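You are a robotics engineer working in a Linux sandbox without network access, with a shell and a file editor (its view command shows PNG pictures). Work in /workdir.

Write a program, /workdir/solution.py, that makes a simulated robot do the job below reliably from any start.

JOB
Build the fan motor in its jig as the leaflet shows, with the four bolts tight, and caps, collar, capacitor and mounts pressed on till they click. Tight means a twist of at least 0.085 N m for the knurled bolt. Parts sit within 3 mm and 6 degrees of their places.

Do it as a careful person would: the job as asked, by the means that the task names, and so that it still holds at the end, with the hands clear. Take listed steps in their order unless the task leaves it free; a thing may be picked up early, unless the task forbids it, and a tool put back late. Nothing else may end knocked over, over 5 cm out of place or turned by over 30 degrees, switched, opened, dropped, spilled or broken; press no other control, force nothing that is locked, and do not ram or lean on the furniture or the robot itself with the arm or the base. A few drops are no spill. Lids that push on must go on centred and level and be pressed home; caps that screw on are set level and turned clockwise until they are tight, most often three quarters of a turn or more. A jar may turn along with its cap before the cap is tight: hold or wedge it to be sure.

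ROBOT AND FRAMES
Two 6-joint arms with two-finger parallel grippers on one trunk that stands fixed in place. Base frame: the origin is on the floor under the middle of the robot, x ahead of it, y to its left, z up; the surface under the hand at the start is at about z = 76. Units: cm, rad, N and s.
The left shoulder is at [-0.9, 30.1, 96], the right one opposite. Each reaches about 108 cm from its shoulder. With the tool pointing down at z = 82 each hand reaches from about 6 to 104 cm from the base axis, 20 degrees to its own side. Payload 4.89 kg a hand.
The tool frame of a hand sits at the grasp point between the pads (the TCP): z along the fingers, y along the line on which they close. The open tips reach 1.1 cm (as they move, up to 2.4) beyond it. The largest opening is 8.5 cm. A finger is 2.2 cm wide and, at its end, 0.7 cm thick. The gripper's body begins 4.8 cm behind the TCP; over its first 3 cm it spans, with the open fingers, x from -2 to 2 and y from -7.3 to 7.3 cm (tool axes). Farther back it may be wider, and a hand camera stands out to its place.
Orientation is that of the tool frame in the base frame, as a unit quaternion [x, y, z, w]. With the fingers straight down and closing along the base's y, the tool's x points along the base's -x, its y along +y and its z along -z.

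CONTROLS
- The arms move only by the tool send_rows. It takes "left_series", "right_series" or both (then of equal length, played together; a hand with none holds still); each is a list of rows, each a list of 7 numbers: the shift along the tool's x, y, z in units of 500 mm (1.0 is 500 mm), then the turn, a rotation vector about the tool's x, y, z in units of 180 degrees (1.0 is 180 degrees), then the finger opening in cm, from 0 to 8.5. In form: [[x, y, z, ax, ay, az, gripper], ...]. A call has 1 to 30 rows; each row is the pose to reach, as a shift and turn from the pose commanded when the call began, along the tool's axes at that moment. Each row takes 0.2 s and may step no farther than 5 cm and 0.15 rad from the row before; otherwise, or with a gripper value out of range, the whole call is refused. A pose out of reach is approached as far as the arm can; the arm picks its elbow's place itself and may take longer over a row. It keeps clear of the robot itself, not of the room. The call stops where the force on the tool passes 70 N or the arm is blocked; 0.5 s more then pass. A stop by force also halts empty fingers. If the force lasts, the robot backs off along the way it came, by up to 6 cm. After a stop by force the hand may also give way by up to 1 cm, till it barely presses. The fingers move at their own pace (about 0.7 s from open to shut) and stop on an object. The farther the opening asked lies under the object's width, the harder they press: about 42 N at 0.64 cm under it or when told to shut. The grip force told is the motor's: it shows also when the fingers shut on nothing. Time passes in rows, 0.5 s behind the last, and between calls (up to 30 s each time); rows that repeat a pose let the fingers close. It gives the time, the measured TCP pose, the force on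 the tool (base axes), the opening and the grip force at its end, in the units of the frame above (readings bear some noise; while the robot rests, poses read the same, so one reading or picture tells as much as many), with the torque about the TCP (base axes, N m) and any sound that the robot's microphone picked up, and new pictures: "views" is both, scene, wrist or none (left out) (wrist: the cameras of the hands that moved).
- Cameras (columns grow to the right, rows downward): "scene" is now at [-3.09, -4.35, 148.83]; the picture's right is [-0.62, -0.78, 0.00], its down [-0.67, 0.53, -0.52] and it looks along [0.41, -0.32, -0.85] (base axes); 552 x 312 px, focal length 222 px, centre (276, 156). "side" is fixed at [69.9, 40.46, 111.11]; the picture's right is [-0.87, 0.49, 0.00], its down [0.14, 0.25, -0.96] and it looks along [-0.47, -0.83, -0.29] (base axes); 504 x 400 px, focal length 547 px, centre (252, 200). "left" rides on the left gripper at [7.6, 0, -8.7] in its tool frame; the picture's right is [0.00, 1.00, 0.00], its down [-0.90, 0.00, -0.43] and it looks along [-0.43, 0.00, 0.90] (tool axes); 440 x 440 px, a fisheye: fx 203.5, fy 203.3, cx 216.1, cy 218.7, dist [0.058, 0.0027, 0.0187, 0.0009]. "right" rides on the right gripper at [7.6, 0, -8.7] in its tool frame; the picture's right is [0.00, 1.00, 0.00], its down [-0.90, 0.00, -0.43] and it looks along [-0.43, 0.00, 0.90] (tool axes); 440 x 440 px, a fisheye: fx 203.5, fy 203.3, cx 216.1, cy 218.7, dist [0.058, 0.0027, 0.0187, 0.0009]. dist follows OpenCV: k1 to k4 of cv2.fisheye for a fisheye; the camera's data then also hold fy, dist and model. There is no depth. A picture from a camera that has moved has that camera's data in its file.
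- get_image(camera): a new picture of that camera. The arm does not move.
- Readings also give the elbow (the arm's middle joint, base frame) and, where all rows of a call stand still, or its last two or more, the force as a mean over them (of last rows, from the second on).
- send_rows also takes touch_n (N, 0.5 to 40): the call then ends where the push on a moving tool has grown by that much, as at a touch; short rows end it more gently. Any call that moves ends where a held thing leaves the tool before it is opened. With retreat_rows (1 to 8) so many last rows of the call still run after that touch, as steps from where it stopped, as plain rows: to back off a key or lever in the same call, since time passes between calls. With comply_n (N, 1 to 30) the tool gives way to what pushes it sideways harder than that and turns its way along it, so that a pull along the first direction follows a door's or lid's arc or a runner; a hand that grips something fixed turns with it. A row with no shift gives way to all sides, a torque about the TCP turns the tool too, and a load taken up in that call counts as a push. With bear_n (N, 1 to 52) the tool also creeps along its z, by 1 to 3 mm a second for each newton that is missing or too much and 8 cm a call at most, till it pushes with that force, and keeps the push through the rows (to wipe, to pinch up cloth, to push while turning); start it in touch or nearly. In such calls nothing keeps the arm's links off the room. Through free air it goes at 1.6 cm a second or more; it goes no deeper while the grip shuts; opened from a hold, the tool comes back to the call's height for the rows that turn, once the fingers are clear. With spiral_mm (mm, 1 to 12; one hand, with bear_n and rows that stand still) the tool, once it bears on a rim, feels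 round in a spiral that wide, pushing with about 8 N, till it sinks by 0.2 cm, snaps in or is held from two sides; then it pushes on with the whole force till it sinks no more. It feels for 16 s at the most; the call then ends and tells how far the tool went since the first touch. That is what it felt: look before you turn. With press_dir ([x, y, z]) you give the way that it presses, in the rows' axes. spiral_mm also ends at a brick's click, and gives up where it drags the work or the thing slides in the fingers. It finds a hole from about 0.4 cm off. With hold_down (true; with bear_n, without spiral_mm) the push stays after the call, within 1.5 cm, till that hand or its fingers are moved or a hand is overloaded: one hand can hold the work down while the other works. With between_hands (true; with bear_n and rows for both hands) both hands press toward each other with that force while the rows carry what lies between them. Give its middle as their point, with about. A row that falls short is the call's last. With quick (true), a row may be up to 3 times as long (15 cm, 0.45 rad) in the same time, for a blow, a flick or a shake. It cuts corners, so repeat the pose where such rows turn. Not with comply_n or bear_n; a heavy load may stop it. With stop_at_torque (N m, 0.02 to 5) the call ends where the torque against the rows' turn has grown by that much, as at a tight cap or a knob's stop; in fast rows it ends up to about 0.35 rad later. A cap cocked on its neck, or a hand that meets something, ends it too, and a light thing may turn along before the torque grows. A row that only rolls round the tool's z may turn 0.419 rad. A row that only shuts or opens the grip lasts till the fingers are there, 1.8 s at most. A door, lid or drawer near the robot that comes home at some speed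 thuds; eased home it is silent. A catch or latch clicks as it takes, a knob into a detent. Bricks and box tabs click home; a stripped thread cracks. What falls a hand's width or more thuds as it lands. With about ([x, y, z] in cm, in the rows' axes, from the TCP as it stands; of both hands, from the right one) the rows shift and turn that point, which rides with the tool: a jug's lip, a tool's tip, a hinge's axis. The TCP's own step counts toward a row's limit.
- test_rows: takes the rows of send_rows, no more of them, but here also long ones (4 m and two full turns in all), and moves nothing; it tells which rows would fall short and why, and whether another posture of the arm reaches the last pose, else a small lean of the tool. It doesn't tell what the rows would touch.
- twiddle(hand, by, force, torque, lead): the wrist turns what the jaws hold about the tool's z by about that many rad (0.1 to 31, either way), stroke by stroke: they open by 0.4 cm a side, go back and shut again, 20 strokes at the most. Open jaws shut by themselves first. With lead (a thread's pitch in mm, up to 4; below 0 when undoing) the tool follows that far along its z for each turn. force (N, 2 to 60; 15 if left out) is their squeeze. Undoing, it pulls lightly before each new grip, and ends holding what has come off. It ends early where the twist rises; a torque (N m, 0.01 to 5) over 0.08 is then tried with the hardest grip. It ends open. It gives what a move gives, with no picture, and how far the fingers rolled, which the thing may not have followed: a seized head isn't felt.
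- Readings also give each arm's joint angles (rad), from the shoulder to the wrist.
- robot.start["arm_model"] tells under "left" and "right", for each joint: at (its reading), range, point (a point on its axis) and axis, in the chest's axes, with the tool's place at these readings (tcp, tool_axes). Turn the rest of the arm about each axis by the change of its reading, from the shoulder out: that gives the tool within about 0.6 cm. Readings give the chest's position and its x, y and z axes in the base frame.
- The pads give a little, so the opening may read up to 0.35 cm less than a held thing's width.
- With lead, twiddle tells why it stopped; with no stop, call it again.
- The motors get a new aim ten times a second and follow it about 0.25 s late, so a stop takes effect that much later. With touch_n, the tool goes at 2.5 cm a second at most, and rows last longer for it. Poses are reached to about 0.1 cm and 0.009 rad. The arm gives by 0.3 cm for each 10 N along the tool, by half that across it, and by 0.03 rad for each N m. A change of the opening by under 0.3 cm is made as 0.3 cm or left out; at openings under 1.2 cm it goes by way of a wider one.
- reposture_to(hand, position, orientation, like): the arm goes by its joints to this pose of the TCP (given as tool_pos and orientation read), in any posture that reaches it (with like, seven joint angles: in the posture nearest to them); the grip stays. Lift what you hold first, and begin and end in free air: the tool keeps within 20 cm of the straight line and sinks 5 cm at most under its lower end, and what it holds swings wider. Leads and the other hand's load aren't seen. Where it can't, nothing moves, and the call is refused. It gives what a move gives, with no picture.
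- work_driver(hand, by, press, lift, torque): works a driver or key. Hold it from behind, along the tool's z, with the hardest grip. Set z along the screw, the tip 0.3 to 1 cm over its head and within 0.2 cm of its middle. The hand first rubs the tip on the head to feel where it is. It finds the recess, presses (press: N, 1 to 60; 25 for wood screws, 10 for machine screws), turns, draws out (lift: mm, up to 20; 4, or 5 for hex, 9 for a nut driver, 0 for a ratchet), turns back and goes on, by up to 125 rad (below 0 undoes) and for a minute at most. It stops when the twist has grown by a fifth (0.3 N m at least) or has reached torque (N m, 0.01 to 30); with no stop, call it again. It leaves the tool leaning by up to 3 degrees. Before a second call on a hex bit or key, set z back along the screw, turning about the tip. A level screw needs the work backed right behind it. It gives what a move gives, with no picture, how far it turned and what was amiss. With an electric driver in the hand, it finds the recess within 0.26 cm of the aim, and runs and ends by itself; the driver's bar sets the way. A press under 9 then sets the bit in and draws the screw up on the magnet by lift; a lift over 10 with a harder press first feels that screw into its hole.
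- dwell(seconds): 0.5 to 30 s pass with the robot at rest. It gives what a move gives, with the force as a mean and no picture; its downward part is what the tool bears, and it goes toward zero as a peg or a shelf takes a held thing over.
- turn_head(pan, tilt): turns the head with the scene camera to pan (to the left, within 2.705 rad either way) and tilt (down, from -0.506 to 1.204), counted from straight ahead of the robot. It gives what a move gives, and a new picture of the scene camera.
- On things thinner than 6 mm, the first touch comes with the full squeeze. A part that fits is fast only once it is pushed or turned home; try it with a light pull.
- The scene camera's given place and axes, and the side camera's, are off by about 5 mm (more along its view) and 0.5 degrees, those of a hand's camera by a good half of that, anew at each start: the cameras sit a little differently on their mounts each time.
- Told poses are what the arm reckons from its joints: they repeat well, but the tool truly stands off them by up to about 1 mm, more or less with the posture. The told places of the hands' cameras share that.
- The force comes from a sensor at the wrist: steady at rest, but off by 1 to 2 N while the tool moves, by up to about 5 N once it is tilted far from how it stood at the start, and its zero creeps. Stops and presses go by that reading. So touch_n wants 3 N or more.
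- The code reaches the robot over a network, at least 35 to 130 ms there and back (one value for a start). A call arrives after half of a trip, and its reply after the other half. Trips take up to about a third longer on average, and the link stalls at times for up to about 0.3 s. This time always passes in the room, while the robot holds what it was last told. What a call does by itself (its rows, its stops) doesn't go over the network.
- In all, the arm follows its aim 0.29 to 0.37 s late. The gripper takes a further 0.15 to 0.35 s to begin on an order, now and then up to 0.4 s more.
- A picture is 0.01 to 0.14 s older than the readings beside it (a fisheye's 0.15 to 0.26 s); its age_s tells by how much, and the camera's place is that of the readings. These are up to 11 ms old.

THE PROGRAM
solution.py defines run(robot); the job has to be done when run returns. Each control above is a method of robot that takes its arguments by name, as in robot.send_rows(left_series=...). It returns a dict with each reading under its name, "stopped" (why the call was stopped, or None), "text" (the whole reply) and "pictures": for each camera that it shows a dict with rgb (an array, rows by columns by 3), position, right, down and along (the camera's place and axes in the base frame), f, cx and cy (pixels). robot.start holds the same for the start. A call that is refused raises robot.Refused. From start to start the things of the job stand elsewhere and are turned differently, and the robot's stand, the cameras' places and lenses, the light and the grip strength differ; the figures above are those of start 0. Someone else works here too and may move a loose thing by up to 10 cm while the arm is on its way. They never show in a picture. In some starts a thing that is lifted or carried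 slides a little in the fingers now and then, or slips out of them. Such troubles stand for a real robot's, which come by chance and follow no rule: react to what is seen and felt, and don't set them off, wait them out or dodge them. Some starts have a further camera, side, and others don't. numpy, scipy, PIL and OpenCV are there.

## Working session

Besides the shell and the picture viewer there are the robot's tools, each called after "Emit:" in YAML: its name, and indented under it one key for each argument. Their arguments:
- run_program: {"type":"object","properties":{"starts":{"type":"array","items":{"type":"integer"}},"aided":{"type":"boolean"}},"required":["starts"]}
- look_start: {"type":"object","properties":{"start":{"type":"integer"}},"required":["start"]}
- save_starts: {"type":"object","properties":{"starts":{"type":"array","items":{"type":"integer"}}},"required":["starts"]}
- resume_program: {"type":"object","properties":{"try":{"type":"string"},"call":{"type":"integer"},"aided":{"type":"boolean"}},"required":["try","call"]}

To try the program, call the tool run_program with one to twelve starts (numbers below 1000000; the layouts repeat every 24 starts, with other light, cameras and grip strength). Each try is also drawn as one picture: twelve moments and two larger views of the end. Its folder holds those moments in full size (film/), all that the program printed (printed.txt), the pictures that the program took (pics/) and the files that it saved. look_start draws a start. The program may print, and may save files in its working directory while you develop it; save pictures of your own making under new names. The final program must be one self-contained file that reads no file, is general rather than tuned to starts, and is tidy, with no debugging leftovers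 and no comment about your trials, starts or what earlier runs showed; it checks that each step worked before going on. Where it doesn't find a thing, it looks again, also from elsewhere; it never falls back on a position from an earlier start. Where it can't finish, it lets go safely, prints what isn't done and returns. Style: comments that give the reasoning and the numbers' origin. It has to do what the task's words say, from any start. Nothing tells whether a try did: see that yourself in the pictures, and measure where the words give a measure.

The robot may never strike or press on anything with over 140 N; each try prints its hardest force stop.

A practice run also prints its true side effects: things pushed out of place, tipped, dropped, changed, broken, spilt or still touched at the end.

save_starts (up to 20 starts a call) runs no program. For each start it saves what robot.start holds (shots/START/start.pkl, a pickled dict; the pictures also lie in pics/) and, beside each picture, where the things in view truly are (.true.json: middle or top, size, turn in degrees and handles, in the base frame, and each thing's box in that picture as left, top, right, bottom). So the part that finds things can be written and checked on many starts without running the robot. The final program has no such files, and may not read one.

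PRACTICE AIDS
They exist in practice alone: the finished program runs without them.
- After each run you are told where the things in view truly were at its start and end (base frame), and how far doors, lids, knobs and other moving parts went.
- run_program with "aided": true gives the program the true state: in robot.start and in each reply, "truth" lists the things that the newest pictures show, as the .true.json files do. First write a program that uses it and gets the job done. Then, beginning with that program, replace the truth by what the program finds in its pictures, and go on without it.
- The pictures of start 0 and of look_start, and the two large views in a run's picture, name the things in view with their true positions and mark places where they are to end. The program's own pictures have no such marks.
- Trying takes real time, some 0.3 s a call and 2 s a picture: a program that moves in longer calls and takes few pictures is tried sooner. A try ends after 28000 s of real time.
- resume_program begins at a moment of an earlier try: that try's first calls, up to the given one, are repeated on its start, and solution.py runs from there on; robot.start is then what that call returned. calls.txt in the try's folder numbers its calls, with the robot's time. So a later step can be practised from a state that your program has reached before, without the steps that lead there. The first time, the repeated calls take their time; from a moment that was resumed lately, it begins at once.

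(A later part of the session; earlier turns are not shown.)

Emit:
run_program:
  starts: [98,99,101,102,105,107,108,109,113,114,116,119]
  aided: true

```text
start 98: the program ran to its end; ended at 733 s after 350 calls; force stops 0; side effects: none; picture: runs/029_start98/film.png
truly, at the start (base frame, cm): sleeve bearing middle [81.4, 0.4, 77.9], turned 129.0 degrees; felt ring middle [61.2, 11.0, 78.3], turned -45.0 degrees; stator middle [68.9, 21.8, 78.9], turned 126.0 degrees; rotor middle [67.9, 30.8, 82.3], turned -133.0 degrees; nylon spacer middle [49.9, 14.0, 77.7], turned -76.0 degrees; fibre washer middle [63.6, 3.5, 78.1], turned -45.0 degrees; front bracket middle [94.9, 0.8, 78.4], turned 25.0 degrees; sleeve bearing middle [63.6, 15.8, 77.9], turned 19.0 degrees; felt ring middle [56.9, 15.2, 78.3], turned -45.0 degrees; black bearing cap middle [69.6, -1.0, 77.7], turned 85.0 degrees; knurled bolt middle [88.2, -15.7, 80.3], turned -45.0 degrees; knurled bolt middle [91.4, -12.6, 80.3], turned -45.0 degrees; knurled bolt middle [94.6, -9.4, 80.3], turned -45.0 degrees; knurled bolt middle [97.8, -6.2, 80.3], turned -45.0 degrees; brass bearing cap middle [68.2, 11.4, 77.7], turned 17.0 degrees; shaft collar middle [77.9, -19.1, 77.6], turned 22.0 degrees
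truly, at the end (base frame, cm): felt ring middle [76.3, 7.0, 80.9], turned -64.0 degrees; stator middle [76.3, 7.1, 83.2], turned 43.0 degrees; rotor middle [76.3, 7.0, 85.1], turned -168.0 degrees; nylon spacer middle [76.3, 7.0, 85.4], turned -52.0 degrees; fibre washer middle [76.3, 7.0, 86.0], turned -51.0 degrees; front bracket middle [76.3, 7.0, 85.5], turned 133.0 degrees; sleeve bearing middle [76.3, 7.0, 87.3], turned 24.0 degrees; felt ring middle [56.9, 15.2, 78.3], turned -45.0 degrees; black bearing cap middle [76.3, 7.1, 81.1], turned 54.0 degrees; knurled bolt middle [88.2, -15.8, 80.3], turned -45.0 degrees; knurled bolt middle [91.4, -12.6, 80.3], turned -45.0 degrees; knurled bolt middle [76.2, 3.6, 85.0], turned -65.0 degrees; knurled bolt middle [97.8, -6.2, 80.3], turned -45.0 degrees; brass bearing cap middle [68.2, 11.4, 77.7], turned 17.0 degrees; shaft collar middle [77.9, -19.1, 77.6], turned 22.0 degrees; round capacitor middle [90.5, -7.9, 78.4], turned 63.0 degrees
116 Trying again: the stator is no longer where it was seen.
282 Trying again: the sleeve bearing is loose or too high (1.72 cm).
310 Trying again: out of reach.
318 Trying again: the bolt is loose or too high (1.17 cm).
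326 Trying again: the bolt is loose or too high (1.18 cm).
334 Trying again: the bolt is loose or too high (1.18 cm).
342 Trying again: the bolt is loose or too high (1.20 cm).
350 Trying again: the bolt is loose or too high (1.17 cm).

start 99: the program ran to its end; ended at 1829 s after 787 calls; force stops 1, the hardest at 70 N; side effects: none; picture: runs/029_start99/film.png
truly, at the start (base frame, cm): sleeve bearing middle [58.1, 11.3, 77.9], turned 148.0 degrees; felt ring middle [50.6, 14.5, 78.3], turned -45.0 degrees; stator middle [59.4, 23.2, 78.9], turned 55.0 degrees; rotor middle [50.9, 34.5, 83.5], turned 70.0 degrees; nylon spacer middle [56.6, -1.8, 77.7], turned -92.0 degrees; fibre washer middle [53.0, 7.1, 78.1], turned -45.0 degrees; front bracket middle [77.7, 6.0, 78.7], turned 23.0 degrees; sleeve bearing middle [45.5, 26.2, 77.9], turned 108.0 degrees; felt ring middle [46.3, 18.7, 78.3], turned -45.0 degrees; black bearing cap middle [34.9, 24.3, 77.1], turned 130.0 degrees; knurled bolt middle [77.6, -12.2, 80.3], turned -45.0 degrees; knurled bolt middle [80.8, -9.0, 80.3], turned -45.0 degrees; knurled bolt middle [84.0, -5.8, 80.3], turned -45.0 degrees; knurled bolt middle [87.2, -2.7, 80.3], turned -45.0 degrees; brass bearing cap middle [46.7, 7.8, 77.7], turned 160.0 degrees; shaft collar middle [71.5, -19.3, 77.6], turned -88.0 degrees
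truly, at the end (base frame, cm): sleeve bearing middle [65.4, 11.6, 79.9], turned -136.0 degrees; felt ring middle [65.4, 11.6, 80.1], turned -71.0 degrees; stator middle [65.4, 11.6, 82.4], turned 45.0 degrees; rotor middle [65.4, 11.6, 83.9], turned 12.0 degrees; nylon spacer middle [65.4, 11.7, 84.2], turned -76.0 degrees; fibre washer middle [65.4, 11.7, 84.8], turned -29.0 degrees; front bracket middle [65.4, 11.6, 84.4], turned -45.0 degrees; sleeve bearing middle [65.4, 11.6, 86.1], turned -27.0 degrees; felt ring middle [65.4, 11.6, 86.3], turned -18.0 degrees; black bearing cap middle [65.4, 11.6, 80.3], turned 111.0 degrees; knurled bolt middle [68.9, 11.6, 83.8], turned -165.0 degrees; knurled bolt middle [65.4, 15.1, 83.8], turned 22.0 degrees; knurled bolt middle [65.4, 8.2, 83.8], turned -59.0 degrees; knurled bolt middle [61.9, 11.6, 83.8], turned 8.0 degrees; brass bearing cap middle [65.4, 11.6, 86.5], turned 97.0 degrees; shaft collar middle [65.4, 11.6, 87.5], turned -42.0 degrees
11 The right hand cannot look there: no free route
99 Not set aside there: stopped in row 5 (right hand): the held thing left the tool; the commanded pose is now the measured one.
100 Trying again: no free route.
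129 The right hand cannot look there: no free route
222 Trying again: the nylon spacer is no longer where it was seen.
233 The right hand cannot look there: no free route
329 Trying again: the brass cap has been moved.
529 Trying again: stopped in row 8 (right hand): the held thing left the tool; the commanded pose is now the measured one.
540 The right hand cannot look there: no free route
787 The fan motor is built.

start 101: the program ran to its end; ended at 749 s after 360 calls; force stops 0; side effects: none; picture: runs/029_start101/film.png
truly, at the start (base frame, cm): sleeve bearing middle [65.1, 8.1, 77.9], turned 77.0 degrees; felt ring middle [57.6, 14.5, 78.3], turned -45.0 degrees; stator middle [67.4, 24.1, 78.9], turned 150.0 degrees; rotor middle [62.0, 34.3, 83.5], turned 179.0 degrees; nylon spacer middle [54.1, 10.3, 77.7], turned 154.0 degrees; fibre washer middle [60.1, 7.1, 78.1], turned -45.0 degrees; front bracket middle [87.8, 6.7, 78.7], turned -67.0 degrees; sleeve bearing middle [47.0, 9.7, 76.7], turned 83.0 degrees; felt ring middle [53.4, 18.7, 78.3], turned -45.0 degrees; black bearing cap middle [44.9, 19.4, 77.7], turned -45.0 degrees; knurled bolt middle [84.7, -12.2, 80.3], turned -45.0 degrees; knurled bolt middle [87.9, -9.0, 80.3], turned -45.0 degrees; knurled bolt middle [91.0, -5.8, 80.3], turned -45.0 degrees; knurled bolt middle [94.2, -2.7, 80.3], turned -45.0 degrees; brass bearing cap middle [74.6, -2.9, 77.7], turned 104.0 degrees; shaft collar middle [60.0, -3.7, 77.1], turned 134.0 degrees
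truly, at the end (base frame, cm): sleeve bearing middle [73.0, 10.4, 80.7], turned 89.0 degrees; felt ring middle [73.0, 10.4, 80.9], turned -63.0 degrees; stator middle [73.0, 10.4, 83.2], turned 132.0 degrees; rotor middle [73.0, 10.3, 85.2], turned 139.0 degrees; nylon spacer middle [73.0, 10.3, 85.4], turned 145.0 degrees; fibre washer middle [73.0, 10.4, 86.0], turned -25.0 degrees; front bracket middle [73.0, 10.4, 85.5], turned 132.0 degrees; sleeve bearing middle [73.0, 10.3, 87.3], turned 117.0 degrees; felt ring middle [53.4, 18.7, 78.3], turned -45.0 degrees; black bearing cap middle [73.0, 10.4, 81.1], turned -17.0 degrees; knurled bolt middle [84.7, -12.2, 80.3], turned -45.0 degrees; knurled bolt middle [87.9, -9.0, 80.3], turned -45.0 degrees; knurled bolt middle [72.8, 6.9, 85.0], turned -43.0 degrees; knurled bolt middle [94.2, -2.7, 80.3], turned -45.0 degrees; brass bearing cap middle [74.6, -2.9, 77.7], turned 104.0 degrees; shaft collar middle [60.0, -3.7, 77.1], turned 134.0 degrees
196 Trying again: the bolt has been moved.
293 Trying again: the sleeve bearing is loose or too high (2.46 cm).
320 Trying again: out of reach.
328 Trying again: the bolt is loose or too high (1.17 cm).
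336 Trying again: the bolt is loose or too high (1.19 cm).
344 Trying again: the bolt is loose or too high (1.19 cm).
352 Trying again: the bolt is loose or too high (1.20 cm).
360 Trying again: the bolt is loose or too high (1.20 cm).

start 102: the program ran to its end; ended at 1444 s after 621 calls; force stops 0; side effects: none; picture: runs/029_start102/film.png
truly, at the start (base frame, cm): sleeve bearing middle [52.3, -8.0, 77.9], turned -7.0 degrees; felt ring middle [57.6, 0.4, 78.3], turned -45.0 degrees; stator middle [67.3, 8.3, 78.9], turned 131.0 degrees; rotor middle [58.7, 18.7, 83.5], turned 73.0 degrees; nylon spacer middle [44.0, -1.8, 76.7], turned 134.0 degrees; fibre washer middle [60.1, -7.1, 78.1], turned -45.0 degrees; front bracket middle [85.1, -6.4, 78.7], turned -116.0 degrees; sleeve bearing middle [75.0, -13.5, 77.9], turned 172.0 degrees; felt ring middle [53.4, 4.6, 78.3], turned -45.0 degrees; black bearing cap middle [41.3, 8.1, 77.5], turned -103.0 degrees; knurled bolt middle [84.7, -26.3, 80.3], turned -45.0 degrees; knurled bolt middle [87.9, -23.2, 80.3], turned -45.0 degrees; knurled bolt middle [91.0, -20.0, 80.3], turned -45.0 degrees; knurled bolt middle [94.2, -16.8, 80.3], turned -45.0 degrees; brass bearing cap middle [79.2, -32.5, 77.7], turned 149.0 degrees; shaft collar middle [60.8, -18.6, 77.1], turned -45.0 degrees
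truly, at the end (base frame, cm): sleeve bearing middle [72.5, -2.5, 86.1], turned -8.0 degrees; felt ring middle [72.5, -2.5, 80.1], turned -55.0 degrees; stator middle [72.5, -2.5, 82.4], turned 135.0 degrees; rotor middle [72.5, -2.5, 83.9], turned 70.0 degrees; nylon spacer middle [72.5, -2.5, 84.2], turned -161.0 degrees; fibre washer middle [72.5, -2.5, 84.8], turned -46.0 degrees; front bracket middle [72.5, -2.5, 84.4], turned -45.0 degrees; sleeve bearing middle [72.5, -2.4, 79.9], turned -173.0 degrees; felt ring middle [72.5, -2.5, 86.3], turned -18.0 degrees; black bearing cap middle [72.4, -2.5, 80.3], turned -179.0 degrees; knurled bolt middle [75.9, -2.5, 83.8], turned -96.0 degrees; knurled bolt middle [72.4, 1.0, 83.8], turned -13.0 degrees; knurled bolt middle [72.5, -5.9, 83.8], turned -85.0 degrees; knurled bolt middle [69.0, -2.5, 83.8], turned 109.0 degrees; brass bearing cap middle [72.5, -2.5, 86.5], turned 149.0 degrees; shaft collar middle [72.5, -2.5, 87.5], turned -36.0 degrees
528 Trying again: the fingers met something on their way to the capacitor.
540 Trying again: the fingers met something on their way to the capacitor.
621 The fan motor is built.

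start 105: the program ran to its end; ended at 971 s after 421 calls; force stops 0; side effects: none; picture: runs/029_start105/film.png
truly, at the start (base frame, cm): sleeve bearing middle [47.0, 9.7, 76.7], turned 135.0 degrees; felt ring middle [61.2, 11.0, 78.3], turned -45.0 degrees; stator middle [55.3, 34.6, 77.7], turned 167.0 degrees; rotor middle [66.8, 19.5, 83.5], turned 159.0 degrees; nylon spacer middle [64.5, -8.8, 76.7], turned -45.0 degrees; fibre washer middle [63.6, 3.5, 78.1], turned -45.0 degrees; front bracket middle [93.3, 1.3, 78.7], turned 92.0 degrees; sleeve bearing middle [66.8, 5.1, 77.9], turned -58.0 degrees; felt ring middle [56.9, 15.2, 78.3], turned -45.0 degrees; black bearing cap middle [68.7, 10.2, 77.7], turned -112.0 degrees; knurled bolt middle [88.2, -15.7, 80.3], turned -45.0 degrees; knurled bolt middle [91.4, -12.6, 80.3], turned -45.0 degrees; knurled bolt middle [94.6, -9.4, 80.3], turned -45.0 degrees; knurled bolt middle [97.8, -6.2, 80.3], turned -45.0 degrees; brass bearing cap middle [57.8, 5.8, 77.7], turned 15.0 degrees; shaft collar middle [74.4, -14.1, 77.6], turned 129.0 degrees
truly, at the end (base frame, cm): sleeve bearing middle [76.2, 7.0, 87.0], turned 160.0 degrees; felt ring middle [76.1, 7.2, 80.9], turned -3.0 degrees; stator middle [76.1, 7.2, 83.2], turned 43.0 degrees; rotor middle [76.1, 7.1, 85.2], turned 147.0 degrees; fibre washer middle [75.3, 8.2, 85.2], turned -129.0 degrees; front bracket middle [76.1, 7.1, 85.4], turned -137.0 degrees; sleeve bearing middle [76.1, 7.2, 80.7], turned -59.0 degrees; felt ring middle [56.9, 15.2, 78.3], turned -45.0 degrees; black bearing cap middle [76.1, 7.2, 81.1], turned 126.0 degrees; knurled bolt middle [88.2, -15.8, 80.3], turned -45.0 degrees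; knurled bolt middle [91.4, -12.6, 80.3], turned -45.0 degrees; knurled bolt middle [76.0, 3.8, 85.0], turned -27.0 degrees; knurled bolt middle [97.7, -6.2, 80.3], turned -45.0 degrees; brass bearing cap middle [57.8, 5.8, 77.7], turned 15.0 degrees; shaft collar middle [74.3, -14.2, 77.6], turned 129.0 degrees; round capacitor middle [74.0, -8.7, 78.4], turned 4.0 degrees
63 Trying again: the nylon spacer has been moved.
302 Trying again: the front bracket does not go down to its place.
369 Trying again: the fingers shut to 1.96 cm on the bolt.
378 Trying again: the fingers shut to 1.88 cm on the bolt.
397 Trying again: out of reach.
405 Trying again: the bolt is loose or too high (1.20 cm).
413 Trying again: the bolt is loose or too high (1.19 cm).
421 Trying again: the bolt is loose or too high (1.20 cm).

start 107: the program ran to its end; ended at 1401 s after 597 calls; force stops 0; side effects: none; picture: runs/029_start107/film.png
truly, at the start (base frame, cm): sleeve bearing middle [59.3, 12.8, 77.9], turned 168.0 degrees; felt ring middle [64.7, 0.4, 78.3], turned -45.0 degrees; stator middle [62.2, 24.8, 78.3], turned -54.0 degrees; rotor middle [85.1, 7.0, 82.3], turned -39.0 degrees; nylon spacer middle [66.7, 9.4, 77.7], turned -80.0 degrees; fibre washer middle [67.2, -7.1, 78.1], turned -45.0 degrees; front bracket middle [95.2, -13.9, 78.7], turned -145.0 degrees; sleeve bearing middle [55.1, 15.5, 76.7], turned 151.0 degrees; felt ring middle [60.5, 4.6, 78.3], turned -45.0 degrees; black bearing cap middle [53.8, -1.2, 77.7], turned 81.0 degrees; knurled bolt middle [91.7, -26.3, 80.3], turned -45.0 degrees; knurled bolt middle [94.9, -23.2, 80.3], turned -45.0 degrees; knurled bolt middle [98.1, -20.0, 80.3], turned -45.0 degrees;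 knurled bolt middle [101.3, -16.8, 80.3], turned -45.0 degrees; brass bearing cap middle [68.7, -15.6, 77.7], turned 15.0 degrees; shaft collar middle [90.7, -19.7, 77.6], turned -135.0 degrees
truly, at the end (base frame, cm): sleeve bearing middle [79.6, -2.4, 79.9], turned 122.0 degrees; felt ring middle [79.6, -2.5, 80.1], turned -72.0 degrees; stator middle [79.6, -2.5, 82.4], turned -45.0 degrees; rotor middle [79.5, -2.5, 83.9], turned -30.0 degrees; nylon spacer middle [79.5, -2.4, 84.2], turned -127.0 degrees; fibre washer middle [79.6, -2.5, 84.8], turned -47.0 degrees; front bracket middle [79.5, -2.5, 84.4], turned -45.0 degrees; sleeve bearing middle [79.5, -2.5, 86.1], turned 115.0 degrees; felt ring middle [79.5, -2.5, 86.3], turned -92.0 degrees; black bearing cap middle [79.5, -2.5, 80.3], turned 96.0 degrees; knurled bolt middle [83.0, -2.5, 83.8], turned -103.0 degrees; knurled bolt middle [79.5, 1.0, 83.8], turned -78.0 degrees; knurled bolt middle [79.5, -5.9, 83.8], turned 22.0 degrees; knurled bolt middle [76.1, -2.4, 83.8], turned -49.0 degrees; brass bearing cap middle [79.5, -2.5, 86.5], turned -16.0 degrees; shaft collar middle [79.5, -2.5, 87.5], turned -150.0 degrees
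152 Trying again: out of reach.
160 Trying again: out of reach.
281 Trying again: the sleeve bearing is loose or too high (3.21 cm).
597 The fan motor is built.

start 108: the program ran to its end; ended at 742 s after 336 calls; force stops 1, the hardest at 70 N; side effects: none; picture: runs/029_start108/film.png
truly, at the start (base frame, cm): sleeve bearing middle [69.2, 12.6, 77.9], turned -140.0 degrees; felt ring middle [61.2, 11.0, 78.3], turned -45.0 degrees; stator middle [60.1, 35.0, 78.5], turned 145.0 degrees; rotor middle [68.4, 28.5, 83.5], turned -164.0 degrees; nylon spacer middle [62.4, 14.9, 77.7], turned -20.0 degrees; fibre washer middle [63.6, 3.6, 78.1], turned -45.0 degrees; front bracket middle [88.4, 0.0, 78.7], turned -45.0 degrees; sleeve bearing middle [60.3, 22.9, 77.9], turned -11.0 degrees; felt ring middle [56.9, 15.2, 78.3], turned -45.0 degrees; black bearing cap middle [52.7, 25.4, 77.7], turned 155.0 degrees; knurled bolt middle [88.2, -15.7, 80.3], turned -45.0 degrees; knurled bolt middle [91.4, -12.5, 80.3], turned -45.0 degrees; knurled bolt middle [94.6, -9.3, 80.3], turned -45.0 degrees; knurled bolt middle [97.8, -6.1, 80.3], turned -45.0 degrees; brass bearing cap middle [77.9, -6.3, 77.7], turned 0.0 degrees; shaft collar middle [66.6, 16.9, 77.6], turned -42.0 degrees
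truly, at the end (base frame, cm): sleeve bearing middle [76.1, 7.3, 80.7], turned -97.0 degrees; felt ring middle [76.1, 7.3, 80.9], turned -16.0 degrees; stator middle [76.0, 7.3, 83.2], turned -137.0 degrees; rotor middle [76.0, 7.2, 85.2], turned -178.0 degrees; nylon spacer middle [76.1, 7.2, 85.4], turned -19.0 degrees; fibre washer middle [76.0, 7.2, 86.0], turned -58.0 degrees; front bracket middle [76.0, 7.2, 85.5], turned -136.0 degrees; sleeve bearing middle [76.0, 7.1, 87.3], turned -57.0 degrees; felt ring middle [56.9, 15.2, 78.3], turned -45.0 degrees; black bearing cap middle [76.0, 7.3, 81.1], turned 124.0 degrees; knurled bolt middle [88.2, -15.7, 80.3], turned -45.0 degrees; knurled bolt middle [91.4, -12.5, 80.3], turned -45.0 degrees; knurled bolt middle [75.9, 3.8, 85.0], turned -165.0 degrees; knurled bolt middle [97.8, -6.2, 80.3], turned -45.0 degrees; brass bearing cap middle [77.9, -6.4, 77.7], turned 0.0 degrees; shaft collar middle [66.6, 16.8, 77.6], turned -42.0 degrees
269 Trying again: the sleeve bearing is loose or too high (3.37 cm).
299 Trying again: out of reach.
304 Trying again: out of reach.
312 Trying again: the bolt is loose or too high (1.19 cm).
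320 Trying again: the bolt is loose or too high (1.17 cm).
328 Trying again: the bolt is loose or too high (1.16 cm).
336 Trying again: the bolt is loose or too high (1.17 cm).

start 109: the program ran to its end; ended at 774 s after 365 calls; force stops 0; side effects: om rear tipped; om washer on the floor; om rear was pushed out of place; picture: runs/029_start109/film.png
truly, at the start (base frame, cm): sleeve bearing middle [61.6, 26.1, 77.9], turned 139.0 degrees; felt ring middle [64.7, 14.5, 78.3], turned -45.0 degrees; stator middle [59.7, 36.1, 78.3], turned 7.0 degrees; rotor middle [67.9, 30.5, 83.5], turned 132.0 degrees; nylon spacer middle [52.3, 13.2, 77.7], turned 88.0 degrees; fibre washer middle [67.2, 7.1, 78.1], turned -45.0 degrees; front bracket middle [71.4, 22.9, 78.7], turned 12.0 degrees; sleeve bearing middle [61.9, 1.4, 76.7], turned 116.0 degrees; felt ring middle [60.5, 18.7, 78.3], turned -45.0 degrees; black bearing cap middle [45.3, 20.6, 77.1], turned 70.0 degrees; knurled bolt middle [91.7, -12.2, 80.3], turned -45.0 degrees; knurled bolt middle [94.9, -9.0, 80.3], turned -45.0 degrees; knurled bolt middle [98.1, -5.8, 80.3], turned -45.0 degrees; knurled bolt middle [101.3, -2.7, 80.3], turned -45.0 degrees; brass bearing cap middle [72.1, 12.9, 77.7], turned -45.0 degrees; shaft collar middle [68.4, 1.4, 77.6], turned 98.0 degrees
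truly, at the end (base frame, cm): sleeve bearing middle [61.7, 26.1, 77.9], turned 139.0 degrees; felt ring middle [79.8, 11.6, 82.3], turned -45.0 degrees; stator middle [77.8, 9.7, 82.6], turned -49.0 degrees; rotor middle [76.6, 8.6, 82.7], turned 132.0 degrees; nylon spacer middle [76.4, 8.4, 82.7], turned 129.0 degrees; fibre washer middle [39.1, -14.7, 1.0], turned -132.0 degrees; front bracket middle [71.5, 22.9, 78.7], turned 12.0 degrees; sleeve bearing middle [80.0, 11.8, 82.3], turned 139.0 degrees; felt ring middle [60.6, 18.7, 78.3], turned -45.0 degrees; black bearing cap middle [79.6, 11.5, 82.4], turned -3.0 degrees; knurled bolt middle [91.8, -12.2, 80.3], turned -45.0 degrees; knurled bolt middle [95.0, -9.0, 80.3], turned -45.0 degrees; knurled bolt middle [98.2, -5.8, 80.3], turned -45.0 degrees; knurled bolt middle [101.4, -2.7, 80.3], turned -45.0 degrees; brass bearing cap middle [72.2, 12.9, 77.7], turned -45.0 degrees; shaft collar middle [68.5, 1.4, 77.6], turned 98.0 degrees
245 Trying again: the fibre washer is not felt in its place.
298 Trying again: the fibre washer is no longer where it was seen.
332 Trying again: the fibre washer is not to be seen.
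365 Trying again: the fibre washer is not to be seen.

start 113: the program ran to its end; ended at 647 s after 315 calls; force stops 0; side effects: none; picture: runs/029_start113/film.png
truly, at the start (base frame, cm): sleeve bearing middle [41.2, 24.4, 76.7], turned 45.0 degrees; felt ring middle [61.2, 18.1, 78.3], turned -45.0 degrees; stator middle [70.7, 32.1, 78.9], turned 39.0 degrees; rotor middle [55.0, 41.2, 82.3], turned 59.0 degrees; nylon spacer middle [67.4, 21.4, 77.7], turned 172.0 degrees; fibre washer middle [63.6, 10.6, 78.1], turned -45.0 degrees; front bracket middle [90.2, 5.0, 78.7], turned -85.0 degrees; sleeve bearing middle [61.9, 30.1, 77.9], turned -165.0 degrees; felt ring middle [56.9, 22.3, 78.3], turned -45.0 degrees; black bearing cap middle [51.7, 17.2, 77.7], turned 98.0 degrees; knurled bolt middle [88.2, -8.6, 80.3], turned -45.0 degrees; knurled bolt middle [91.4, -5.4, 80.3], turned -45.0 degrees; knurled bolt middle [94.6, -2.3, 80.3], turned -45.0 degrees; knurled bolt middle [97.8, 0.9, 80.3], turned -45.0 degrees; brass bearing cap middle [84.5, -2.3, 77.7], turned 166.0 degrees; shaft collar middle [85.5, -13.0, 77.6], turned 32.0 degrees
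truly, at the end (base frame, cm): sleeve bearing middle [75.4, 14.8, 86.5], turned -20.0 degrees; felt ring middle [76.1, 15.1, 80.6], turned -63.0 degrees; stator middle [75.8, 15.0, 82.9], turned -48.0 degrees; rotor middle [75.7, 14.9, 84.4], turned 47.0 degrees; nylon spacer middle [75.6, 14.9, 84.7], turned 159.0 degrees; fibre washer middle [75.6, 14.8, 85.3], turned -70.0 degrees; front bracket middle [75.5, 14.9, 84.9], turned -137.0 degrees; sleeve bearing middle [76.1, 15.1, 80.4], turned 162.0 degrees; felt ring middle [56.9, 22.3, 78.3], turned -45.0 degrees; black bearing cap middle [76.1, 15.1, 80.8], turned 80.0 degrees; knurled bolt middle [88.2, -8.7, 80.3], turned -45.0 degrees; knurled bolt middle [91.4, -5.5, 80.3], turned -45.0 degrees; knurled bolt middle [75.5, 11.4, 84.4], turned 89.0 degrees; knurled bolt middle [97.8, 0.9, 80.3], turned -45.0 degrees; brass bearing cap middle [84.5, -2.3, 77.7], turned 166.0 degrees; shaft collar middle [85.5, -13.1, 77.6], turned 32.0 degrees
264 Trying again: out of reach.
283 Trying again: the bolt is loose or too high (0.51 cm).
291 Trying again: the bolt is loose or too high (0.61 cm).
299 Trying again: the bolt is loose or too high (0.60 cm).
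307 Trying again: the bolt is loose or too high (0.59 cm).
315 Trying again: the bolt is loose or too high (0.61 cm).

start 114: the program ran to its end; ended at 1356 s after 576 calls; force stops 0; side effects: none; picture: runs/029_start114/film.png
truly, at the start (base frame, cm): sleeve bearing middle [49.7, 13.2, 77.9], turned -115.0 degrees; felt ring middle [50.6, 7.4, 78.3], turned -45.0 degrees; stator middle [53.9, 26.3, 78.9], turned 98.0 degrees; rotor middle [48.2, 32.5, 82.3], turned 76.0 degrees; nylon spacer middle [55.6, 15.2, 77.7], turned 104.0 degrees; fibre washer middle [53.0, 0.0, 78.1], turned -45.0 degrees; front bracket middle [61.9, 18.3, 78.7], turned 114.0 degrees; sleeve bearing middle [53.5, -5.4, 77.9], turned 123.0 degrees; felt ring middle [46.3, 11.7, 78.3], turned -45.0 degrees; black bearing cap middle [38.1, 15.9, 77.7], turned 168.0 degrees; knurled bolt middle [77.6, -19.3, 80.3], turned -45.0 degrees; knurled bolt middle [80.8, -16.1, 80.3], turned -45.0 degrees; knurled bolt middle [84.0, -12.9, 80.3], turned -45.0 degrees; knurled bolt middle [87.2, -9.7, 80.3], turned -45.0 degrees; brass bearing cap middle [67.5, -9.1, 77.7], turned -116.0 degrees; shaft collar middle [61.6, -18.9, 77.1], turned -16.0 degrees
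truly, at the end (base frame, cm): sleeve bearing middle [65.5, 4.6, 86.1], turned 157.0 degrees; felt ring middle [65.5, 4.6, 80.1], turned -26.0 degrees; stator middle [65.5, 4.6, 82.4], turned -45.0 degrees; rotor middle [65.5, 4.6, 83.9], turned 17.0 degrees; nylon spacer middle [65.5, 4.6, 84.2], turned 90.0 degrees; fibre washer middle [65.5, 4.6, 84.8], turned -44.0 degrees; front bracket middle [65.4, 4.6, 84.4], turned -135.0 degrees; sleeve bearing middle [65.5, 4.6, 79.9], turned 108.0 degrees; felt ring middle [65.4, 4.6, 86.3], turned -72.0 degrees; black bearing cap middle [65.4, 4.6, 80.3], turned 90.0 degrees; knurled bolt middle [68.9, 4.6, 83.8], turned -99.0 degrees; knurled bolt middle [65.4, 8.1, 83.8], turned -18.0 degrees; knurled bolt middle [65.4, 1.1, 83.8], turned -83.0 degrees; knurled bolt middle [62.0, 4.6, 83.8], turned 15.0 degrees; brass bearing cap middle [65.4, 4.6, 86.5], turned -115.0 degrees; shaft collar middle [65.5, 4.6, 87.5], turned 79.0 degrees
538 Trying again: stopped in row 11 (right hand): the held thing left the tool; the commanded pose is now the measured one.
576 The fan motor is built.

start 116: the program ran to its end; ended at 788 s after 347 calls; force stops 5, the hardest at 99 N; side effects: om bush1 is still touched; om front is still touched; picture: runs/029_start116/film.png
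truly, at the start (base frame, cm): sleeve bearing middle [58.9, 16.2, 77.9], turned -21.0 degrees; felt ring middle [64.7, 7.4, 78.3], turned -45.0 degrees; stator middle [61.1, 31.2, 77.9], turned -83.0 degrees; rotor middle [76.2, 22.1, 82.3], turned -62.0 degrees; nylon spacer middle [54.9, 15.4, 77.7], turned 73.0 degrees; fibre washer middle [67.2, 0.0, 78.1], turned -45.0 degrees; front bracket middle [97.1, -1.1, 78.2], turned 129.0 degrees; sleeve bearing middle [59.3, 20.5, 77.9], turned 159.0 degrees; felt ring middle [60.5, 11.7, 78.3], turned -45.0 degrees; black bearing cap middle [52.9, 4.3, 77.4], turned 125.0 degrees; knurled bolt middle [91.7, -19.3, 80.3], turned -45.0 degrees; knurled bolt middle [94.9, -16.1, 80.3], turned -45.0 degrees; knurled bolt middle [98.1, -12.9, 80.3], turned -45.0 degrees; knurled bolt middle [101.3, -9.7, 80.3], turned -45.0 degrees; brass bearing cap middle [70.8, 6.3, 77.7], turned 13.0 degrees; shaft collar middle [81.5, -3.0, 77.6], turned 178.0 degrees
truly, at the end (base frame, cm): felt ring middle [79.6, 4.7, 80.1], turned -21.0 degrees; stator middle [79.6, 4.7, 82.4], turned -135.0 degrees; rotor middle [80.1, 0.7, 93.6], turned 74.0 degrees; front bracket middle [80.0, 0.7, 94.0], turned -92.0 degrees; sleeve bearing middle [79.9, 0.8, 98.1], turned -92.0 degrees; felt ring middle [60.4, 11.8, 78.3], turned -45.0 degrees; black bearing cap middle [79.6, 4.7, 80.3], turned 169.0 degrees; knurled bolt middle [91.7, -19.2, 80.3], turned -45.0 degrees; knurled bolt middle [94.9, -16.0, 80.3], turned -45.0 degrees; knurled bolt middle [79.6, 1.2, 84.3], turned -117.0 degrees; knurled bolt middle [101.3, -9.6, 80.3], turned -45.0 degrees; brass bearing cap middle [70.8, 6.4, 77.7], turned 13.0 degrees; shaft collar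 middle [81.5, -2.9, 77.6], turned 178.0 degrees; round capacitor middle [66.1, -4.7, 78.4], turned 100.0 degrees; rubber mount middle [74.9, -0.8, 77.8], turned 128.0 degrees; rubber mount middle [72.5, -12.8, 77.8], turned 69.0 degrees
327 Trying again: the fingers shut to 1.96 cm on the bolt.
343 Trying again: stopped in row 2 (left hand): the force on the tool passed its limit at 86 N (the readings are from after the stop); the commanded pose is now the measured one.
344 Trying again: stopped in row 3 (left hand): the force on the tool passed its limit at 84 N (the readings are from after the stop); the commanded pose is now the measured one.
345 Trying again: stopped in row 3 (left hand): the force on the tool passed its limit at 99 N (the readings are from after the stop); the commanded pose is now the measured one.
346 Trying again: stopped in row 3 (left hand): the force on the tool passed its limit at 84 N (the readings are from after the stop); the commanded pose is now the measured one.
347 Trying again: stopped in row 3 (left hand): the force on the tool passed its limit at 87 N (the readings are from after the stop); the commanded pose is now the measured one.

start 119: the program ran to its end; ended at 1758 s after 745 calls; force stops 0; side effects: none; picture: runs/029_start119/film.png
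truly, at the start (base frame, cm): sleeve bearing middle [54.4, 23.7, 77.9], turned 45.0 degrees; felt ring middle [54.1, 11.0, 78.3], turned -45.0 degrees; stator middle [50.8, 36.7, 77.7], turned -30.0 degrees; rotor middle [69.6, 35.2, 77.7], turned -43.0 degrees; nylon spacer middle [58.5, -0.7, 77.7], turned 4.0 degrees; fibre washer middle [56.6, 3.6, 78.1], turned -45.0 degrees; front bracket middle [83.7, 1.5, 78.7], turned 34.0 degrees; sleeve bearing middle [51.8, 20.1, 77.9], turned -136.0 degrees; felt ring middle [49.8, 15.2, 78.3], turned -45.0 degrees; black bearing cap middle [41.6, 23.7, 77.2], turned -2.0 degrees; knurled bolt middle [81.1, -15.7, 80.3], turned -45.0 degrees; knurled bolt middle [84.3, -12.5, 80.3], turned -45.0 degrees; knurled bolt middle [87.5, -9.3, 80.3], turned -45.0 degrees; knurled bolt middle [90.7, -6.2, 80.3], turned -45.0 degrees; brass bearing cap middle [69.5, -6.0, 77.7], turned -128.0 degrees; shaft collar middle [77.0, -19.4, 77.6], turned 165.0 degrees
truly, at the end (base frame, cm): sleeve bearing middle [69.0, 8.2, 86.1], turned 17.0 degrees; felt ring middle [69.0, 8.2, 80.1], turned -31.0 degrees; stator middle [69.0, 8.2, 82.4], turned 45.0 degrees; rotor middle [69.0, 8.2, 83.9], turned -52.0 degrees; nylon spacer middle [69.0, 8.2, 84.2], turned -12.0 degrees; fibre washer middle [69.0, 8.2, 84.8], turned -46.0 degrees; front bracket middle [69.0, 8.1, 84.4], turned 134.0 degrees; sleeve bearing middle [69.0, 8.1, 79.9], turned -121.0 degrees; felt ring middle [68.9, 8.1, 86.3], turned -94.0 degrees; black bearing cap middle [68.9, 8.2, 80.3], turned -30.0 degrees; knurled bolt middle [72.4, 8.2, 83.8], turned 60.0 degrees; knurled bolt middle [68.9, 11.6, 83.8], turned 11.0 degrees; knurled bolt middle [68.9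, 4.7, 83.8], turned -49.0 degrees; knurled bolt middle [65.5, 8.2, 83.8], turned 38.0 degrees; brass bearing cap middle [69.0, 8.1, 86.5], turned -158.0 degrees; shaft collar middle [69.0, 8.2, 87.5], turned -149.0 degrees
198 Trying again: out of reach.
403 Trying again: stopped in row 20 (right hand): the held thing left the tool; the commanded pose is now the measured one.
441 Trying again: stopped in row 6 (right hand): the held thing left the tool; the commanded pose is now the measured one.
468 Trying again: the bolt has moved.
745 The fan motor is built.
```

```bash
cd /workdir; grep -h END runs/029_*/log.txt | tr '\n' ';'; echo; tools/L 029_start98 268 319 210
```

```text
360 749 END real 1912 cpu 101;621 1444 END real 4155 cpu 160;421 971 END real 2745 cpu 164;597 1401 END real 4794 cpu 92;336 742 END real 2097 cpu 69;365 774 END real 1713 cpu 149;315 647 END real 1617 cpu 58;576 1356 END real 4141 cpu 128;347 788 END real 2691 cpu 89;745 1758 END real 4727 cpu 226;350 733 END real 2081 cpu 79;787 1829 END real 5247 cpu 225;
272 584    touch True tips [-0.02  0.07 13.64] [-0.99  0.14  0.5 ]
273 586    bear (20,) [ 0.04 -0.07 13.52] [-0.94  0.52 16.8 ] 1.08
274 589    bear (30,) [ 0.1  -0.16 13.33] [-0.66  1.11 27.75] 0.92
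275 591    bear (30,) [ 0.11 -0.15 13.31] [-0.5   1.77 29.65] 0.92
276 593    bear (40,) [ 0.13 -0.06 12.78] [-1.2   1.63 36.28] 0.97
277 596    bear (40,) [ 0.07 -0.09 12.73] [-1.17  1.48 39.57] 0.97
278 598    bear (50,) [ 0.09 -0.08 11.43] [-0.51  0.65 39.57] 1.4
279 601    bear (50,) [ 0.04  0.01 11.38] [-0.89  1.81 48.05] 1.31
280 603    bear (52,) [ 0.02  0.06 11.32] [-1.41  0.81 51.36] 1.31
281 604     send_rows {} stopped in row 4 (left hand): the held thing left the tool; the commanded pose is now the measured one
282 605 PRINT Trying again: the sleeve bearing is loose or too high (1.72 cm).
284 609    touch True tips [-0.02 -0.01 11.47] [-1.27  0.56  1.2 ]
285 612    bear (20,) [ 0.   -0.08 11.39] [-1.15  0.88 16.57] 1.08
286 614    bear (30,) [ 0.04 -0.11 10.83] [-1.15  1.33 26.02] 1.08
287 616    bear (30,) [ 0.04 -0.09 10.37] [-1.3   0.24 27.04] 1.08
288 618    bear (30,) [ 0.01 -0.11  9.77] [-1.17  0.57 26.86] 1.08
289 621    bear (30,) [ 0.02 -0.07  9.5 ] [-1.08  0.83 28.44] 1.08
290 623 STEP 9 bolt real 1769 cpu 77
293 636  exam bolt [  0.79 -25.53   3.15] T0 s1.39 TRUE[ 0.02 -0.01 -0.02] T0
293 636  pick right c0.6 L10/10 op1.0 held [0.86 0.   4.8 ] to [-2.45 -2.45  3.6 ] T0
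299 650    w 1.31 36.2 miss [-0.    0.   -0.01]
301 653    inhand TRUE[0.01 0.03 0.03] T0 w 1.31
302 658    touch True foot [-2.47 -2.46  4.01] [-1.27 -0.43  0.6 ]
310 681     send_rows {} left hand out of reach, approached as far as the arm can: row 6 (row 6: joint 6 at its end (1 is at the shoulder); short by 0.1 cm and 0.07 rad)
310 681 PRINT Trying again: out of reach.
313 689    touch True tips [-2.36 -2.51 10.84] [-1.2   1.34  0.7 ]
315 691    tight 0.000
317 693    touch True tips [-2.48 -2.43 10.87] [-1.06 -0.21  1.4 ]
318 694 PRINT Trying again: the bolt is loose or too high (1.17 cm).
```

```bash
cd /workdir && tools/L 029_start116 318 344 200
```

```text
320 730  exam bolt [  0.76 -25.45   3.15] T0 s1.34 TRUE[ 0.08  0.   -0.01] T0
320 730  pick right c0.8 L15/15 op1.0 held [1.29 0.   4.51] to [-2.45 -2.45  3.6 ] T0
327 743 PRINT Trying again: the fingers shut to 1.96 cm on the bolt.
329 748  exam bolt [  0.72 -25.42   3.15] T0 s1.31 TRUE[ 0.13 -0.03 -0.01] T0
329 748  pick right c1.2 L15/15 op1.0 held [-1.29  0.    4.81] to [-2.45 -2.45  3.6 ] T0
335 758    w 1.36 32.3 miss [0.   0.   0.02]
337 761    inhand TRUE[ 0.06  0.   -0.02] T0 w 1.36
338 767    touch True foot [-2.4  -2.44  4.04] [-0.21 -0.21  1.3 ]
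343 784     send_rows {} stops so far: 1, the hardest at 86 N stopped in row 2 (left hand): the force on the tool passed its limit at 86 N (the readings are from after the stop); the commanded pose is
343 784 PRINT Trying again: stopped in row 2 (left hand): the force on the tool passed its limit at 86 N (the readings are from after the stop); the commanded pose is now the measured one.
344 785     send_rows {} stops so far: 2, the hardest at 86 N stopped in row 3 (left hand): the force on the tool passed its limit at 84 N (the readings are from after the stop); the commanded pose is
344 785 PRINT Trying again: stopped in row 3 (left hand): the force on the tool passed its limit at 84 N (the readings are from after the stop); the commanded pose is now the measured one.
```

```bash
cd /workdir && grep FRAME runs/029_*/log.txt | awk '{print $1,$4}' | sed 's/runs.029_//; s/.log.txt:[0-9]*//' | tr '\n' ';'; echo; sed -n 1,3p runs/029_start116/calls.txt | cut -c1-300; sed -n 338,346p runs/029_start116/calls.txt | cut -c1-330; ls runs/029_start116/film
```

```text
start101 left;start101 right;start102 right;start102 left;start105 left;start105 right;start107 right;start107 left;start108 left;start108 right;start109 left;start109 right;start113 left;start113 right;start114 right;start114 left;start116 left;start116 right;start119 right;start119 left;start98 left;start98 right;start99 right;start99 left;
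1 6.8 s send_rows
2 9.8 s send_rows
3 9.8 s get_image
338 766.6 s send_rows
339 768.1 s send_rows
340 769.2 s send_rows
341 775.7 s send_rows
342 782.5 s send_rows
343 783.5 s send_rows
344 784.6 s send_rows
345 785.7 s send_rows
346 786.9 s send_rows
00_0s.png
01_31s.png
02_84s.png
03_122s.png
04_161s.png
05_203s.png
06_254s.png
07_315s.png
08_393s.png
09_518s.png
10_656s.png
11_788s.png
```

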